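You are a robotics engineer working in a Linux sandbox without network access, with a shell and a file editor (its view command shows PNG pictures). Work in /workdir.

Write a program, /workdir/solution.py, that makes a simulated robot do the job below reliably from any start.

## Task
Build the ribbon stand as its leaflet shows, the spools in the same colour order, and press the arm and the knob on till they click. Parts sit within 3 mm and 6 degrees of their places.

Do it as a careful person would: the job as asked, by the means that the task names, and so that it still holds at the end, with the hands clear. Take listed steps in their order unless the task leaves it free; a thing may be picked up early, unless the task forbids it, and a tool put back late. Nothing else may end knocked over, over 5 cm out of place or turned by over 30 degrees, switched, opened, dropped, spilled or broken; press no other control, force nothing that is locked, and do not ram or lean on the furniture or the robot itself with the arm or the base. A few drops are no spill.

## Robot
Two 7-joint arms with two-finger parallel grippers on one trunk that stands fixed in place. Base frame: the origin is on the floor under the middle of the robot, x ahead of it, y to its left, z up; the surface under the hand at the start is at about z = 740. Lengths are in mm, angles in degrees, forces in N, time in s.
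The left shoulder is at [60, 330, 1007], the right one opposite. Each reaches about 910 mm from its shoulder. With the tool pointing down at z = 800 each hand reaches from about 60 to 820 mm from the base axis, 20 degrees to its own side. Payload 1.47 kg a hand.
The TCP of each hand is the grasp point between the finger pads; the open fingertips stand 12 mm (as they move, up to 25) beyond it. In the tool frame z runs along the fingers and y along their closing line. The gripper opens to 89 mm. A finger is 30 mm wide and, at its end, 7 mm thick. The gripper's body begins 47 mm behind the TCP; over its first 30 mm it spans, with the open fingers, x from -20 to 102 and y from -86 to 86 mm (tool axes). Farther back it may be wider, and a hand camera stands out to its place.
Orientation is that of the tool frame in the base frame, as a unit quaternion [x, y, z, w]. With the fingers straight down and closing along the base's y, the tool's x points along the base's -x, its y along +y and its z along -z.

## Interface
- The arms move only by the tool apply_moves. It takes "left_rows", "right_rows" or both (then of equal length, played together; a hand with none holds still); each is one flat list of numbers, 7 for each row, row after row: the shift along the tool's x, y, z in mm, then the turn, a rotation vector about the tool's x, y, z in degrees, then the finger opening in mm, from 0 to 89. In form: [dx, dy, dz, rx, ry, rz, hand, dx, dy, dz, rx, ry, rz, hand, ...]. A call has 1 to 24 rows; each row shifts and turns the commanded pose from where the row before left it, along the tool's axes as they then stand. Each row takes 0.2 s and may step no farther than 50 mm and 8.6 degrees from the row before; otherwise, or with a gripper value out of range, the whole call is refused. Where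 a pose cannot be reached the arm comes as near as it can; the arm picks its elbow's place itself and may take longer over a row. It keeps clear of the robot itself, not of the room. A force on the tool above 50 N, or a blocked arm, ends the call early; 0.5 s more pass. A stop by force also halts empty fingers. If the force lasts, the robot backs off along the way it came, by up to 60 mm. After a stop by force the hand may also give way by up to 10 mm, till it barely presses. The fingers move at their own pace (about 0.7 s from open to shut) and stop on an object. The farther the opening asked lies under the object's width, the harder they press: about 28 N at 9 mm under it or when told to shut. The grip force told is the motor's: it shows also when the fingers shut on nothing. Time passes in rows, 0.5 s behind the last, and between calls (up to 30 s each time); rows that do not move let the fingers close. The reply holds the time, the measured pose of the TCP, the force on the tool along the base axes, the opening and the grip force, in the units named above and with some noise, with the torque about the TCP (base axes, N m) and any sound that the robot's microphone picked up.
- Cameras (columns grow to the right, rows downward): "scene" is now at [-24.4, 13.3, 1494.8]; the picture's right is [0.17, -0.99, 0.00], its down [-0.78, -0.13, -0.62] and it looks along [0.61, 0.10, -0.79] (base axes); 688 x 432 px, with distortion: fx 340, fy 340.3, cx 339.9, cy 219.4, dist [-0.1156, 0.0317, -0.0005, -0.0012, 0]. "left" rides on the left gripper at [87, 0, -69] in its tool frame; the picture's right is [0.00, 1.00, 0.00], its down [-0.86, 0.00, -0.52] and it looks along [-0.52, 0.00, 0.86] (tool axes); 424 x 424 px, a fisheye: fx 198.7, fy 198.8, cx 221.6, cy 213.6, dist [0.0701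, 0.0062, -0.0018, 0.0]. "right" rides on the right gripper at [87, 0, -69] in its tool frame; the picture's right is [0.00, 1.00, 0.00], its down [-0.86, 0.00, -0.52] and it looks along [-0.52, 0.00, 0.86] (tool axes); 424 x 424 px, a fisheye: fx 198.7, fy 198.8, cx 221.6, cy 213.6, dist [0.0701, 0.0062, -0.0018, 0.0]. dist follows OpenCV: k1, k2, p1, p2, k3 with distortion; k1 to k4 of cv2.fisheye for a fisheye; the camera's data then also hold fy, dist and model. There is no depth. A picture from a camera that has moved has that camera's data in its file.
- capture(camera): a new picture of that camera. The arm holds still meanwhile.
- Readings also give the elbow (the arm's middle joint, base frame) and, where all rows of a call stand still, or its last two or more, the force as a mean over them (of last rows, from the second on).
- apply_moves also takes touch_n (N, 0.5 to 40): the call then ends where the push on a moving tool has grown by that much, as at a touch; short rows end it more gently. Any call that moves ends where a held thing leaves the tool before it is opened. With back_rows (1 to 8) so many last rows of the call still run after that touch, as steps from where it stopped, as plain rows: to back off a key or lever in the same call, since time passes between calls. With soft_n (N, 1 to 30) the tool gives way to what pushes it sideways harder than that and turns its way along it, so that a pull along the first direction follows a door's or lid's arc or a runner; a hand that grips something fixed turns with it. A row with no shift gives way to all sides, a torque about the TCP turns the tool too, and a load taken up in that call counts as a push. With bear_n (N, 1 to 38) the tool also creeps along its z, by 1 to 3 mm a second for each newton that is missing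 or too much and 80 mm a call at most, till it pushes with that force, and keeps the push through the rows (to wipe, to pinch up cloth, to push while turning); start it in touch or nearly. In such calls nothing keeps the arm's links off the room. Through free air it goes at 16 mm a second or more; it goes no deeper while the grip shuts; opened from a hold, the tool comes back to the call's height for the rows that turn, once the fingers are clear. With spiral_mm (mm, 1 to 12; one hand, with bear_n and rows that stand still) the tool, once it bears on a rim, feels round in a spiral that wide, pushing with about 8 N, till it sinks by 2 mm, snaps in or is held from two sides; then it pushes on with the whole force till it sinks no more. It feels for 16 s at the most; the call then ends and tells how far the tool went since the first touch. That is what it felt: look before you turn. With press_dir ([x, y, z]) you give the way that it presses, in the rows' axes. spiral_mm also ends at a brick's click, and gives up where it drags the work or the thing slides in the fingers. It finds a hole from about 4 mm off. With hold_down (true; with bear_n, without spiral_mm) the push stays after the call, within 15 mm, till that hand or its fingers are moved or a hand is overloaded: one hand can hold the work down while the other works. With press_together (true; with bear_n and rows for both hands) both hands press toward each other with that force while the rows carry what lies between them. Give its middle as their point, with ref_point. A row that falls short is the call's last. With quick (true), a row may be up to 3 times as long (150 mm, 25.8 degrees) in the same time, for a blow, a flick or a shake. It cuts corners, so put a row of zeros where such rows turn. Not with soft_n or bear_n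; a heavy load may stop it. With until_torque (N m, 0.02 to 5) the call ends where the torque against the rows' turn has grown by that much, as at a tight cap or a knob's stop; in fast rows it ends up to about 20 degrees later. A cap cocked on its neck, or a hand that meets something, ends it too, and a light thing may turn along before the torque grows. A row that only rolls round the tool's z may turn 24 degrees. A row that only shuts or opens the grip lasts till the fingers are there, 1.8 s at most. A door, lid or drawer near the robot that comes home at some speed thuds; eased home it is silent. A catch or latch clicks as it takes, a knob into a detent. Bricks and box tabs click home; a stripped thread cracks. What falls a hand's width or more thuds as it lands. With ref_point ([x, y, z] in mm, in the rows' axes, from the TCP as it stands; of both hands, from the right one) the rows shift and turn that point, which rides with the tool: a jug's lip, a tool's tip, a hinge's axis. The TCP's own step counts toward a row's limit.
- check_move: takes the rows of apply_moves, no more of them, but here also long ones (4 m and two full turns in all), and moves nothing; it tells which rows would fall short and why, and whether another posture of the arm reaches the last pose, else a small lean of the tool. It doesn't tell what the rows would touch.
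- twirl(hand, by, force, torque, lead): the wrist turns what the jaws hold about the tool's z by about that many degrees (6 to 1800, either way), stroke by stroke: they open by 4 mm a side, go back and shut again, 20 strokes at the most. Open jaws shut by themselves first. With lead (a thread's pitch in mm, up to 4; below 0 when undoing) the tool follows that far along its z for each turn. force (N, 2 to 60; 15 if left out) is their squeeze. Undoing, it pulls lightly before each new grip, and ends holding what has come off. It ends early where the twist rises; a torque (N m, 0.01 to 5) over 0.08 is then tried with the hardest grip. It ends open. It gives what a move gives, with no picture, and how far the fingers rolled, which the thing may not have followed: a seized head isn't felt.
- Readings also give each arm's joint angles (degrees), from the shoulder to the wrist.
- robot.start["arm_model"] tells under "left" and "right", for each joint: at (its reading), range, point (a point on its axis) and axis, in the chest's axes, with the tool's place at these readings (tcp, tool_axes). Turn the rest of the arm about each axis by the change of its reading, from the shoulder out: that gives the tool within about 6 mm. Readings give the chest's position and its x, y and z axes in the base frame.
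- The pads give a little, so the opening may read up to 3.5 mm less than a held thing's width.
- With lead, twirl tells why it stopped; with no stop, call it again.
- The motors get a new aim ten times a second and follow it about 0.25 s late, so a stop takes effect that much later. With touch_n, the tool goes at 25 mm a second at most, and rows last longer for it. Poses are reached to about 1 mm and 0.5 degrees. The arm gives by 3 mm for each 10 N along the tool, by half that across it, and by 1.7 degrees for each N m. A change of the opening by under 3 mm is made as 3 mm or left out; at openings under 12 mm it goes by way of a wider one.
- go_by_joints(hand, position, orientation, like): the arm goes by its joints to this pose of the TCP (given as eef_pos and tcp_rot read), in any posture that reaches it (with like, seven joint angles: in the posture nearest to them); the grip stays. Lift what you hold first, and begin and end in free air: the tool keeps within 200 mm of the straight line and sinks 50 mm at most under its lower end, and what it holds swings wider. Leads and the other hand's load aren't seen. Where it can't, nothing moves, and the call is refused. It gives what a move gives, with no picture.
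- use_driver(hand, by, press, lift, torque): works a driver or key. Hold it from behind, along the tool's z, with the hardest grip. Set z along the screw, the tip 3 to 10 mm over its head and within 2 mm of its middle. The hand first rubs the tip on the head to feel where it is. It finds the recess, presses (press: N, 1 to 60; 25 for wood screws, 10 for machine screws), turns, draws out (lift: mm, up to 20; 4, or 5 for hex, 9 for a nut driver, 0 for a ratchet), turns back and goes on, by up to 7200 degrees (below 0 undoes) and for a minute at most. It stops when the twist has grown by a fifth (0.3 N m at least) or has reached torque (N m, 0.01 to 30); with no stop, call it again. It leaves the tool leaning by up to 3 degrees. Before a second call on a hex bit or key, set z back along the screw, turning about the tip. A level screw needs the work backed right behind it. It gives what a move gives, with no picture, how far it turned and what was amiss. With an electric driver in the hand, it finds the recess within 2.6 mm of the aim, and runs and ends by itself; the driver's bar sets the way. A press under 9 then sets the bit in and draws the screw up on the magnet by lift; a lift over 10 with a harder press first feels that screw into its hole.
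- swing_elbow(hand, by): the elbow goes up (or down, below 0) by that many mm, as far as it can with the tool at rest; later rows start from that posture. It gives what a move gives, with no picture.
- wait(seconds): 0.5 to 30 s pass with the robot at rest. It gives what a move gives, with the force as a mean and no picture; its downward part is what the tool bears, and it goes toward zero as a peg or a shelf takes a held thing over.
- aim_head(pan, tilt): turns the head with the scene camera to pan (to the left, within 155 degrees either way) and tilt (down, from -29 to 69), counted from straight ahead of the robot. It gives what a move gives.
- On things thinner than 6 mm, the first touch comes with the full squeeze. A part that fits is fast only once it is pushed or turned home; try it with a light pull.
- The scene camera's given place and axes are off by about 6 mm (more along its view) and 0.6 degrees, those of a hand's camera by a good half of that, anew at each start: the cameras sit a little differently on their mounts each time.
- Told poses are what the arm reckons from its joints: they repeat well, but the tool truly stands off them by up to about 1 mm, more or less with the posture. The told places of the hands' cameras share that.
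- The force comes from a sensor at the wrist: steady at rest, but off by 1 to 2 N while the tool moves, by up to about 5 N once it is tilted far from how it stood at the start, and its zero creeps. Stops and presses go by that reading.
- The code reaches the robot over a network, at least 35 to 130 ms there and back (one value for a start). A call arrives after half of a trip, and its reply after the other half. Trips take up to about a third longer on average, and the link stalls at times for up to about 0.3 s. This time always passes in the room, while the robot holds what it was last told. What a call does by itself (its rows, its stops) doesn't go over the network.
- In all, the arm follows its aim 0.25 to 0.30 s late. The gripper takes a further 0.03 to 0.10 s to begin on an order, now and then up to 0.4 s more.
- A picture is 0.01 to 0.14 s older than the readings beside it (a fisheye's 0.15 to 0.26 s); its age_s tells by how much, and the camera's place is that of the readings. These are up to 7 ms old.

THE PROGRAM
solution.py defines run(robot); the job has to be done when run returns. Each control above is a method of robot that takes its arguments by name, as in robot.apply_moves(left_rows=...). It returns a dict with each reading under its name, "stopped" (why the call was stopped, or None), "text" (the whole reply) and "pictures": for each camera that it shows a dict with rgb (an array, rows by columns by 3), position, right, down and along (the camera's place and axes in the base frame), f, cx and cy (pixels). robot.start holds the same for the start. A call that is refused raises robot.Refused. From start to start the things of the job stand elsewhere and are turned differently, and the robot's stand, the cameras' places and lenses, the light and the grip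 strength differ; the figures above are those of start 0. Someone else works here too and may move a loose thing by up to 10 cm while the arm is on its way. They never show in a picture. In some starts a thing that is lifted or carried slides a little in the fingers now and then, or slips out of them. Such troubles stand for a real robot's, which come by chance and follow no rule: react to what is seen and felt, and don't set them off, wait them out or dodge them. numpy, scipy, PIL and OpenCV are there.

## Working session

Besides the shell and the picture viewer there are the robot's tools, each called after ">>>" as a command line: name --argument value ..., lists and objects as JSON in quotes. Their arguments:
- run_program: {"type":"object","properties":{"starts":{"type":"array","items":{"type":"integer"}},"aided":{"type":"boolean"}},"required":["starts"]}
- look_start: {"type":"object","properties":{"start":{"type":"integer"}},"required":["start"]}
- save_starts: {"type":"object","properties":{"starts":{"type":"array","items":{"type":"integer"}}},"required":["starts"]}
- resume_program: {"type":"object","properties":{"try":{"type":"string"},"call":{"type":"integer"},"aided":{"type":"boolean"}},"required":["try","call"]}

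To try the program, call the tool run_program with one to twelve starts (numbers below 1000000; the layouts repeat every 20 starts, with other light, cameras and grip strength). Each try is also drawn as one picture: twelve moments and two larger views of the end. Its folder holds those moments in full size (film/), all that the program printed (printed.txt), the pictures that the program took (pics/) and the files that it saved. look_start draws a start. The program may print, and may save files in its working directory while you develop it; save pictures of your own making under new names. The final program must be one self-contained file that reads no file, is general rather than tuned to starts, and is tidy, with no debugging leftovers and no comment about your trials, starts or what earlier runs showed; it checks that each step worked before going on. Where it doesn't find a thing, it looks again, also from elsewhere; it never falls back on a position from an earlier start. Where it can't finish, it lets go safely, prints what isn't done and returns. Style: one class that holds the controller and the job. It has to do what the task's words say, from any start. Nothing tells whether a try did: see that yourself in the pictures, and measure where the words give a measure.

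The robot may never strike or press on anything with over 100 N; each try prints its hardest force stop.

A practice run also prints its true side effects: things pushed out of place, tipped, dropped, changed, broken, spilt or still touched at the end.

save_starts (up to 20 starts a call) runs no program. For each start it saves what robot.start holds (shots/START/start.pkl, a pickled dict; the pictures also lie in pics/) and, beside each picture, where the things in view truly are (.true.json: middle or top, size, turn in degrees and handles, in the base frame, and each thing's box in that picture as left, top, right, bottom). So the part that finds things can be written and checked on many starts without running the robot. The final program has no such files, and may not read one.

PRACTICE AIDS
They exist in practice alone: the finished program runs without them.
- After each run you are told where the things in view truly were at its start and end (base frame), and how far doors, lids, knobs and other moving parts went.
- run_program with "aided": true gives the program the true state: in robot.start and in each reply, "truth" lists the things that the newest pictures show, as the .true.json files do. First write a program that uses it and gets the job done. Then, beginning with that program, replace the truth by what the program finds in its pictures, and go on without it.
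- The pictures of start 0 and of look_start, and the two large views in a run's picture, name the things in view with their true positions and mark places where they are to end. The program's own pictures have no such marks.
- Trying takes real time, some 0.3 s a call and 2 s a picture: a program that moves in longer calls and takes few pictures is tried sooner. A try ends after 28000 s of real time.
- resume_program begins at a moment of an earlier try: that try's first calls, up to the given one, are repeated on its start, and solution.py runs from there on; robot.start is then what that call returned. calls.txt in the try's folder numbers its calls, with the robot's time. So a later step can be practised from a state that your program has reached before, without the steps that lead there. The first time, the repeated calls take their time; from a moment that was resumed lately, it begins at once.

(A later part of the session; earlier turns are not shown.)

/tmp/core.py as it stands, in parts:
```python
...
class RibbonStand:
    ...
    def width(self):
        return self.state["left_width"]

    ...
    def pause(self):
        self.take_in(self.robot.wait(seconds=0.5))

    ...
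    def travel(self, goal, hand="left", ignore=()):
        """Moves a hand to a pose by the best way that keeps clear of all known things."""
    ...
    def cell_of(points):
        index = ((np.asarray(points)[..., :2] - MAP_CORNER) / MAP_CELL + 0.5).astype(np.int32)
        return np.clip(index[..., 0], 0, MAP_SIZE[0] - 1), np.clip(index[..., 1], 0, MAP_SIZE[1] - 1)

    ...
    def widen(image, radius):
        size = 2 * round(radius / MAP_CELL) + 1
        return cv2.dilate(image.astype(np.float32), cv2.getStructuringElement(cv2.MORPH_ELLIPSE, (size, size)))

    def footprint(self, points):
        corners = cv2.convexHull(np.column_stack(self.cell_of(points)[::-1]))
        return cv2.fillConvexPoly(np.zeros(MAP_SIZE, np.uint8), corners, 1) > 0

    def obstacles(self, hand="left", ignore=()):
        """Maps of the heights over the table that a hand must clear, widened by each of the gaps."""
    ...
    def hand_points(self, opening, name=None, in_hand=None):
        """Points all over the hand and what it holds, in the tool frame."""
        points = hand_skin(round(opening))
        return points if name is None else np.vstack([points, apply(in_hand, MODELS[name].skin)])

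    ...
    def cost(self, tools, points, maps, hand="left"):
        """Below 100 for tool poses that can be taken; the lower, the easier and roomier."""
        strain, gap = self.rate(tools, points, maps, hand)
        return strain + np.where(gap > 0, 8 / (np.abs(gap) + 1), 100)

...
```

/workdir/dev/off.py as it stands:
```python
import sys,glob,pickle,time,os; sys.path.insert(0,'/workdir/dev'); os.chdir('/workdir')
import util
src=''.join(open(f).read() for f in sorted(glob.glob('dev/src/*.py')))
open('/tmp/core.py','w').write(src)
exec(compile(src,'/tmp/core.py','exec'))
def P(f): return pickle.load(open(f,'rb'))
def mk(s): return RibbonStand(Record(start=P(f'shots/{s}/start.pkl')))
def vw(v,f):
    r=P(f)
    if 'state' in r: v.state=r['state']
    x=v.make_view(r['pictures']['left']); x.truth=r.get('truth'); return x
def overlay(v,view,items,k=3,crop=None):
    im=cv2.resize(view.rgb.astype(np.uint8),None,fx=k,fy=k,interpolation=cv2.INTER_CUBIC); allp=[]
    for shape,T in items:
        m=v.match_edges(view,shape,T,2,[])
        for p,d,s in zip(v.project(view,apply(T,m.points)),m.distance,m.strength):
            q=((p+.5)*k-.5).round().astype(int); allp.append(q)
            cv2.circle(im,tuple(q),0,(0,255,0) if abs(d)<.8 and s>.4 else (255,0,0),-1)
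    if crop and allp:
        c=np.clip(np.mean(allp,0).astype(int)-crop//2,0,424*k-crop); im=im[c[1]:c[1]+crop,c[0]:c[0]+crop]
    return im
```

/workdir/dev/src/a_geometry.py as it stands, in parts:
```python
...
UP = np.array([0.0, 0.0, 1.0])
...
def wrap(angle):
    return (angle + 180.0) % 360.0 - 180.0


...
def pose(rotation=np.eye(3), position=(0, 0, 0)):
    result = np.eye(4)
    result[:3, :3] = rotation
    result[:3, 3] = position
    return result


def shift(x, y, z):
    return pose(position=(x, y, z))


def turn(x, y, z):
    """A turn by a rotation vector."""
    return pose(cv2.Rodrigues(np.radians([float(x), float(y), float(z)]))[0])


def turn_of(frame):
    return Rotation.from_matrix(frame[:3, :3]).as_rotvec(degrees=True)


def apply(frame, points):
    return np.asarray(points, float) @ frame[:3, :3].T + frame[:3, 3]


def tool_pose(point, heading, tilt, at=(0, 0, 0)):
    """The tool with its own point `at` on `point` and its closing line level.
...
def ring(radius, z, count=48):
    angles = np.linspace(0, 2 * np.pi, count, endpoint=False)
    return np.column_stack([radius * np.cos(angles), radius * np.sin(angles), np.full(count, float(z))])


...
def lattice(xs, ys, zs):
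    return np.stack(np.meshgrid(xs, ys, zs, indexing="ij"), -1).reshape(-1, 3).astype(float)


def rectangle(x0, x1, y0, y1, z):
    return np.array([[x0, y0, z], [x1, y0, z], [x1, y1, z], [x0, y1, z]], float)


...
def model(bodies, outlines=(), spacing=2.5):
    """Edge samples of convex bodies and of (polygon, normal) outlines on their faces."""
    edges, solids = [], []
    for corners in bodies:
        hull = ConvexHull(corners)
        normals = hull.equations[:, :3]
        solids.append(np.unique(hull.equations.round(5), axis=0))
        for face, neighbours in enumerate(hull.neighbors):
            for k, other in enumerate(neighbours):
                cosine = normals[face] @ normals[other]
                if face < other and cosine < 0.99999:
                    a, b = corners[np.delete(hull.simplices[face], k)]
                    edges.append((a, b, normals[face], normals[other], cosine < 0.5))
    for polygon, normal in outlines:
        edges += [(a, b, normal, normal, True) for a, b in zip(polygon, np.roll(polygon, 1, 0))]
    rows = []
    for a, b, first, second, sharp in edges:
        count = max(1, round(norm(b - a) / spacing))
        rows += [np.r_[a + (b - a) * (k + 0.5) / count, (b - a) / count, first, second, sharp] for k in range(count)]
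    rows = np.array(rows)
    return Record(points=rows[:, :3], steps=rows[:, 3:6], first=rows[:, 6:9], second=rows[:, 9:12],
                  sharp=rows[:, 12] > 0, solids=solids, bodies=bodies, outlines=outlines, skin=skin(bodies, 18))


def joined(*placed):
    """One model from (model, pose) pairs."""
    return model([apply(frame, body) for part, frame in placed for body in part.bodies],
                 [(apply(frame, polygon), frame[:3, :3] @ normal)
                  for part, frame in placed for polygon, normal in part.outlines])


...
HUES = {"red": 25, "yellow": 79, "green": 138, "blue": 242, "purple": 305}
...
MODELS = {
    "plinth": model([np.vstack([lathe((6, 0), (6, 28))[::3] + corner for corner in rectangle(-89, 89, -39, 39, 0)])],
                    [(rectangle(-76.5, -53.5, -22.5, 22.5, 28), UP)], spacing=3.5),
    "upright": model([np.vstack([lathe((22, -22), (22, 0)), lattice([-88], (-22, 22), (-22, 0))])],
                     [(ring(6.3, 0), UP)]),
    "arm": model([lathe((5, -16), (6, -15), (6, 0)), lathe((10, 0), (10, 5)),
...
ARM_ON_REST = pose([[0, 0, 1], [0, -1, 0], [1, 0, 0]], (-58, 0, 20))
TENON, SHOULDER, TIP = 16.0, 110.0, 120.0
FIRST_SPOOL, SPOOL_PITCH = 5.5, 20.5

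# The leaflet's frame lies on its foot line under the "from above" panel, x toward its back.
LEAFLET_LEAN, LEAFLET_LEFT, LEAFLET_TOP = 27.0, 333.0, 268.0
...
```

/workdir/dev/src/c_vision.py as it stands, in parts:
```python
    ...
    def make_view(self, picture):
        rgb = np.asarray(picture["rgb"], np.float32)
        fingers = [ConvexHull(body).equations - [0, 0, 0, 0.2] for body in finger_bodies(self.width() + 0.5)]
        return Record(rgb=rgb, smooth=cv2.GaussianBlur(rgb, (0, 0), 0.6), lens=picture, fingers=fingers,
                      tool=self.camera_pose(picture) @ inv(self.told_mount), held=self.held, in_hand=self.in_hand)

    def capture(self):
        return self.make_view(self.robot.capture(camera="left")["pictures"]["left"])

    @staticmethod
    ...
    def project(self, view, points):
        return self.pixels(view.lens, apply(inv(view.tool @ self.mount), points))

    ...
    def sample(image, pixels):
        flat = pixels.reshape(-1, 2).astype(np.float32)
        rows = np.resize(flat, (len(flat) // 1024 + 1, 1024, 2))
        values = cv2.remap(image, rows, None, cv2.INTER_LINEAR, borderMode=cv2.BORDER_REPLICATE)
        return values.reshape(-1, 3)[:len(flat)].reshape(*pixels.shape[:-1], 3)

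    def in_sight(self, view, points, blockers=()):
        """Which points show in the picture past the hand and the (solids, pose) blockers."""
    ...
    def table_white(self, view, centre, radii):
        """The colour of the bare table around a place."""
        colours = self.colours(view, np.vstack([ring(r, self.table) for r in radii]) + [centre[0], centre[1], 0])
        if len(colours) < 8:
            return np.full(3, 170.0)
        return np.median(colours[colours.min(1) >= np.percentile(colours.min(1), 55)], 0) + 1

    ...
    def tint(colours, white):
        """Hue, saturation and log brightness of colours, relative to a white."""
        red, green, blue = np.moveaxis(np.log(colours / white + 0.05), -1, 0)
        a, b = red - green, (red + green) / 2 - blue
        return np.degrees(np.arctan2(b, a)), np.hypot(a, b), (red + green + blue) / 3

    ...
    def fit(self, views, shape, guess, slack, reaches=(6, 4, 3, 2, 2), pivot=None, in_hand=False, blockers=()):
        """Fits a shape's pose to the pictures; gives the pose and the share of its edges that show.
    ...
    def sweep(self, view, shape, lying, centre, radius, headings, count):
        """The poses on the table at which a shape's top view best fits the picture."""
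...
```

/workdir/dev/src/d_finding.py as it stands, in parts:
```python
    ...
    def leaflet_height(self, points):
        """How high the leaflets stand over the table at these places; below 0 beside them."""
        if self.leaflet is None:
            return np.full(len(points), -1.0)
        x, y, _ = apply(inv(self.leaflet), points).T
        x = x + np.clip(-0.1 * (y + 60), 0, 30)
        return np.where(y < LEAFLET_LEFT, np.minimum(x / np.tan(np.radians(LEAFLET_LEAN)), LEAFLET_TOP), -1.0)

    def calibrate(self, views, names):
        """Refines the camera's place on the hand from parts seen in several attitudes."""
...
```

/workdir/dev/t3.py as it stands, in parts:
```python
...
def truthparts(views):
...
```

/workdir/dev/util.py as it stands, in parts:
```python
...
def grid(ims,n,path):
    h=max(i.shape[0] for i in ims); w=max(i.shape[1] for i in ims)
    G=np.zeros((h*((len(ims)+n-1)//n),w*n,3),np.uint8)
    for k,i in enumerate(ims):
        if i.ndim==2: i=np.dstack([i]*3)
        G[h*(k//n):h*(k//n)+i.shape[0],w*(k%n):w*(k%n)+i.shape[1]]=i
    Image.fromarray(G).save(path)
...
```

```bash
cd /workdir && python3 - <<'E'
p='/workdir/dev/src/a_geometry.py'; s=open(p).read()
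a=s.index("# The leaflet's frame")
s=s[:a]+'''ARM_WITH_REST = joined((MODELS["arm"], np.eye(4)), (MODELS["rest"], inv(ARM_ON_REST)))

# The ways in which a loose part can lie, the usual one first, each with the turn that brings it onto itself.
ON_SIDE = pose(ARM_ON_REST[:3, :3])
LYING = {
    "plinth": [(np.eye(4), 360)],
    "upright": [(shift(33, 0, 22), 360), (shift(33, 0, 0) @ turn(180, 0, 0), 360),
                (shift(33, -11, 22) @ turn(90, 0, 0), 360), (shift(33, 11, 22) @ turn(-90, 0, 0), 360)],
    "arm": [(ARM_ON_REST, 360), (shift(-52, 0, 10.2) @ turn(0, 2.2, 0) @ ON_SIDE, 360)],
    "knob": [(np.eye(4), 1), (shift(-9, 0, 13) @ ON_SIDE, 360), (shift(0, 0, 20) @ turn(180, 0, 0), 1)],
    **{colour: [(np.eye(4), 1), (shift(-10, 0, 28) @ ON_SIDE, 180)] for colour in HUES},
}
# Points at which a part shows its colour, with the range of its hue and of its log brightness.
PATCHES = {
    "plinth": (lattice(range(-35, 85, 15), (-25, 0, 25), [22]), (5, 85), (-3, -0.15)),
    "upright": (lattice(range(-58, -15, 8), (-10, 0, 10), [-8]), (35, 95), (-2, 0.3)),
    "arm": (lattice([0], [0], range(10, 105, 5)), (35, 95), (-2, 0.3)),
    "knob": (np.vstack([ring(3, 10, 6), ring(7, 10, 12)]), (5, 85), (-3, -0.4)),
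    **{colour: (ring(22, 17, 24), (hue - 28, hue + 28), (-3, 0.3)) for colour, hue in HUES.items()},
}
GRIP_POINTS = {"plinth": (-85.75, 0, 23), "upright": (-36, 0, -11), "arm": (0, 0, 56), "knob": (0, 0, 9),
               **{colour: (0, 0, 10) for colour in HUES}}
ON_TABLE = (5, 5, 0.1, 0.1, 0.1, 5)

# The leaflet's frame lies on its foot line under the "from above" panel, x toward its back.
LEAFLET_LEAN, LEAFLET_LEFT, LEAFLET_TOP = 27.0, 338.0, 268.0
PANEL_ON_LEAFLET = turn(0, LEAFLET_LEAN, 0) @ pose([[0, 0, -1], [-1, 0, 0], [0, 1, 0]], (0, 0, 48))
STRIPES = -27.8 + 14.8 * np.arange(5)
PANEL = model([], [(rectangle(-68, 68, -33, 33, 0), UP), (rectangle(-35, 39, -20, 20, 0), UP)])
'''
s=s.replace('''FIRST_SPOOL, SPOOL_PITCH = 5.5, 20.5

''','''FIRST_SPOOL, SPOOL_PITCH, SPOOL_SAG = 5.5, 20.5, 1.2
''')
open(p,'w').write(s)
p='/workdir/dev/src/c_vision.py'; s=open(p).read()
s=s.replace('''    def capture(self):
        return self.make_view(self.robot.capture(camera="left")["pictures"]["left"])
''','''    def look(self, place=None):
        """A picture by the left hand at rest, from a tool pose if one is given."""
        if place is not None:
            self.travel(place)
        self.pause()
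        return self.make_view(self.robot.capture(camera="left")["pictures"]["left"])
''')
open(p,'w').write(s)
E
cat >> dev/src/d_finding.py <<'E'

    def read_leaflet(self, views):
        """Finds the leaflet by its "from above" panel and reads the spools' order off it."""
        places = lattice(np.arange(450, 950, 5), np.arange(-250, 300, 3), [self.table])
        stripes = apply(PANEL_ON_LEAFLET, lattice(STRIPES, (-10, 0, 10), [0]))
        border = apply(PANEL_ON_LEAFLET, lattice((-50, -15, 20, 55), (-26, 26), [0]))
        paper = apply(PANEL_ON_LEAFLET, np.vstack([lattice((-76, 76), (-20, 20), [0]), lattice((25, 55), [42], [0])]))

        def reading(view, feet):
            def at(points):
                return self.sample(view.smooth, self.project(view, feet[:, None] + points))

            white = np.median(at(paper), 1, keepdims=True) + 1
            hue, saturation, _ = self.tint(at(stripes).reshape(-1, 5, 3, 3).mean(2), white)
            match = np.exp(-(wrap(hue[..., None] - list(HUES.values())) / 40) ** 2)
            dark = (self.tint(at(border), white)[2] < -0.5).mean(1) * self.in_sight(view, feet + stripes[7])
            return match * (np.minimum(saturation / 0.2, 1) * dark[:, None])[..., None]

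        foot = places[sum(reading(view, places).max(1).prod(1) for view in views).argmax()]
        match = sum(reading(view, foot[None])[0] for view in views)
        slots, colours = linear_sum_assignment(-match)
        panel, support = self.fit(views, PANEL, shift(*foot) @ PANEL_ON_LEAFLET, (8, 8, 0.1, 0.1, 0.1, 4))
        if support < 0.4 or match[slots, colours].min() < 0.25:
            raise RuntimeError("the leaflet cannot be read")
        self.leaflet = panel @ inv(PANEL_ON_LEAFLET)
        self.order = [list(HUES)[k] for k in colours]

    def likeness(self, name, views, frame):
        """The share of a part's patch that shows the part's colour."""
        patch, (low, high), (darkest, brightest) = PATCHES[name]
        patch = apply(frame, patch)
        verdicts = []
        for view in views:
            hue, saturation, light = self.tint(self.colours(view, patch),
                                               self.table_white(view, patch.mean(0), (36, 50, 70, 100)))
            verdicts += [*(((hue - low) % 360 < high - low) & (saturation > 0.1)
                           & (light > darkest) & (light < brightest))]
        return sum(verdicts) / (len(verdicts) + 2)

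    def middle(self, name, frame=None):
        return apply(self.parts[name] if frame is None else frame, MODELS[name].middle)

    def taken(self, name, frame):
        """Whether another known part is where this one would be."""
        point = self.middle(name, frame)
        return any((planes @ inv(place) @ [*point, 1]).max() < 5 for other, place in self.parts.items()
                   if other != name and (name, other) != ("arm", "rest") for planes in MODELS[other].solids)

    def search(self, name, views, centre=None, radius=260, tumbled=False):
        """The pose of a loose part in the pictures, or None; without a centre, under each camera."""
        guesses = []
        for lying, period in LYING[name][:None if tumbled else 1]:
            shape = ARM_WITH_REST if lying is ARM_ON_REST else MODELS[name]
            for view in views:
                around = (view.tool @ self.mount)[:3, 3] if centre is None else centre
                count = 14 if period == 1 else 4
                guesses += [(shape, frame)
                            for frame in self.sweep(view, shape, lying, around, radius, range(0, period, 5), count)]
        best, top = None, 0.4
        for shape, guess in guesses:
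            if not self.taken(name, guess) and self.likeness(name, views, guess) > 0.4:
                frame, support = self.fit(views, shape, guess, ON_TABLE, (5, 3, 2, 2))
                support *= min(1, 0.3 + self.likeness(name, views, frame))
                if support > top:
                    best, top = frame, support
        return best

    def note(self, name, frame):
        """Records where a part is; an arm that lies on its rest also tells where that is."""
        self.parts[name] = frame
        rest = frame @ inv(ARM_ON_REST)
        if name == "arm" and abs(rest[2, 3] - self.table) < 3 and rest[2, 2] > 0.99:
            self.parts["rest"] = rest

    def map_table(self, views):
        """Maps the bare table, and the heights of the leaflets, the clutter and the chair at the corner."""
        bare = np.zeros(MAP_SIZE, bool)
        leaflets = self.leaflet_height(self.cells).reshape(MAP_SIZE)
        for view in views:
            image = self.sample(view.smooth, self.project(view, self.cells)).reshape(*MAP_SIZE, 3)
            hue, saturation, light = self.tint(image, self.table_white(view, self.middle("upright"), (70, 110, 150)))
            plain = np.hypot(*np.gradient(cv2.GaussianBlur(light, (0, 0), 0.8))) < 0.055
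            plain &= (light > -1.0) & ((saturation < 0.2) | (np.abs(wrap(hue - 235)) < 40) & (saturation < 0.5))
            bare |= plain & self.in_sight(view, self.cells).reshape(MAP_SIZE) & (leaflets <= 0)
        bare |= self.widen(sum(self.footprint(apply(frame, np.vstack(MODELS[name].bodies)))
                               for name, frame in self.parts.items()), 15) > 0
        labels = ndimage.label(ndimage.binary_opening(bare, iterations=2))[0]
        bare = labels == labels[self.cell_of(self.middle("upright"))]
        top = self.footprint(self.cells[bare.ravel()])
        clutter = ndimage.binary_opening(top & ~bare & (self.widen(~top, 15) == 0), iterations=2)
        clutter &= self.widen(leaflets, 15) <= 0
        self.bare = top & ~clutter & (leaflets <= 0)
        x, y = self.cells[:, :2].T.reshape(2, *MAP_SIZE)
        chair = (x < np.percentile(x[top], 0.5) - 55) & (y > np.percentile(y[top], 99.5) - 130)
        self.surroundings = np.maximum.reduce(
            [leaflets, CLUTTER_HEIGHT * clutter, CHAIR_HEIGHT * chair]).astype(np.float32)

    def vantage(self, point, heading, tilt, distance):
        """An easy tool pose near this attitude from which the camera looks at a point."""
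        options = list(product(range(-60, 61, 15), (-10, 0, 10), (0, 40, 90)))
        tools = [tool_pose(point, heading + a, tilt + b, apply(self.mount, (0, 0, distance + c))) for a, b, c in options]
        costs = self.cost(tools, self.hand_points(self.width(), self.held, self.in_hand), self.obstacles())
        return tools[np.argmin(costs + (np.abs(options) / [60, 30, 150]).sum(1))]

    def survey(self, again):
        """Reads the leaflet, finds the parts, calibrates the camera and maps the table."""
        self.travel(PARKED, "right")
        self.parts, self.mount = {}, self.told_mount
        places = [shift(70 * (again % 3), -40 * (again % 2), 15 * again) @ place for place in LOOKOUTS]
        views = [self.look(place) for place in places]
        self.read_leaflet(views)
        for name in ("plinth", "upright", *HUES, "arm", "knob"):
            frame = self.search(name, views)
            if frame is None and len(views) == len(places):
                views += [self.look(tool_pose((400, y, 1030), -60, 10)) for y in (100, 330)]
                frame = self.search(name, views)
            if frame is None:
                raise RuntimeError(f"the {name} is not in sight")
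            self.note(name, frame)
        self.map_table(views)
        centre = np.mean([self.middle(name) for name in ("upright", *HUES)], 0)
        views += [self.look(self.vantage(centre, heading, tilt, 210))
                  for heading, tilt in ((80, 35), (60, -5), (-100, 45))]
        self.calibrate(views, ["plinth", "upright", *HUES])
        for name, shape in (("arm", ARM_WITH_REST), ("knob", MODELS["knob"])):
            self.note(name, self.fit(views, shape, self.parts[name], ON_TABLE)[0])
        self.read_leaflet(views[:3])
        self.map_table(views)
E
sed -i 's/bodies=bodies, outlines=outlines, skin=skin(bodies, 18))/bodies=bodies, outlines=outlines,\n                  skin=skin(bodies, 18), middle=(rows[:, :3].min(0) + rows[:, :3].max(0)) \/ 2)/' dev/src/a_geometry.py
cat > dev/t4.py <<'E'
exec(open('/workdir/dev/t3.py').read().split("if __name__")[0])
ims=[]
for s in (0,7,15,17):
    v=mk(s); views=[vw(v,f'runs/013_start{s}/v{k}.pkl') for k in (2,3,4)]
    tp=truthparts(views); t=time.time()
    v.read_leaflet(views); print(v.order,(inv(tp['leaflet'])@v.leaflet)[:3,3].round(),turn_of(inv(tp['leaflet'])@v.leaflet).round(1),time.time()-t)
    for n in ("plinth", "upright", *HUES, "arm", "knob"):
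        t=time.time(); f=v.search(n,views)
        if f is None: print(n,'none'); continue
        v.note(n,f)
        print(n,min((norm((v.parts['rest' if n=='arm' else n]-q)[:3,3]).round(1),k) for k,q in tp.items())[0],round(time.time()-t,1),end='; ')
    v.map_table(views); m=v.obstacles()[...,0]
    im=np.dstack([np.clip(m*1.5+60*(m>0),0,255),v.bare*120,0*m]).astype(np.uint8)[::-1,::-1]; ims.append(im); print()
util.grid(ims,2,'v/a.png')
E
python3 dev/t4.py
```

```text
235 {'plinth': 138, 'upright': 42, 'arm': 13, 'knob': 18, 'rest': 33, 'red': 26, 'yellow': 26, 'green': 26, 'blue': 26, 'purple': 26}
['red', 'yellow', 'green', 'blue', 'purple'] [ -91. -124.   -0.] [ 0.  -0.  -0.1] 0.3295433521270752
plinth 4.2 2.6; upright 3.3 2.5; red 2.3 0.4; yellow 3.8 0.5; green 2.8 0.4; blue 3.2 0.5; purple 3.5 0.4; arm 2.9 5.2; knob 3.9 0.4; 
['red', 'yellow', 'green', 'blue', 'purple'] [ -95. -125.    0.] [-0.   0.   0.1] 0.27380847930908203
plinth 0.4 2.8; upright 1.2 2.4; red 1.1 0.5; yellow 0.6 0.6; green 1.8 0.5; blue 1.4 0.6; purple 3.5 0.5; arm 0.8 4.8; knob 0.9 0.6; 
['red', 'yellow', 'green', 'blue', 'purple'] [ -93. -124.    0.] [ 0.   0.  -0.2] 0.26136040687561035
plinth 3.9 2.6; upright 4.0 2.5; red 3.6 0.4; yellow 2.8 0.5; green 2.4 0.4; blue 4.2 0.5; purple 3.4 0.5; arm 4.9 4.8; knob 2.1 0.5; 
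['red', 'yellow', 'green', 'blue', 'purple'] [ -94. -122.    0.] [-0.   0.  -0.3] 0.2677912712097168
plinth 3.9 2.9; upright 3.1 2.5; red 3.3 0.5; yellow 2.3 0.6; green 3.1 0.5; blue 4.4 0.5; purple 4.2 0.4; arm 4.7 4.4; knob 3.5 0.5; 
```

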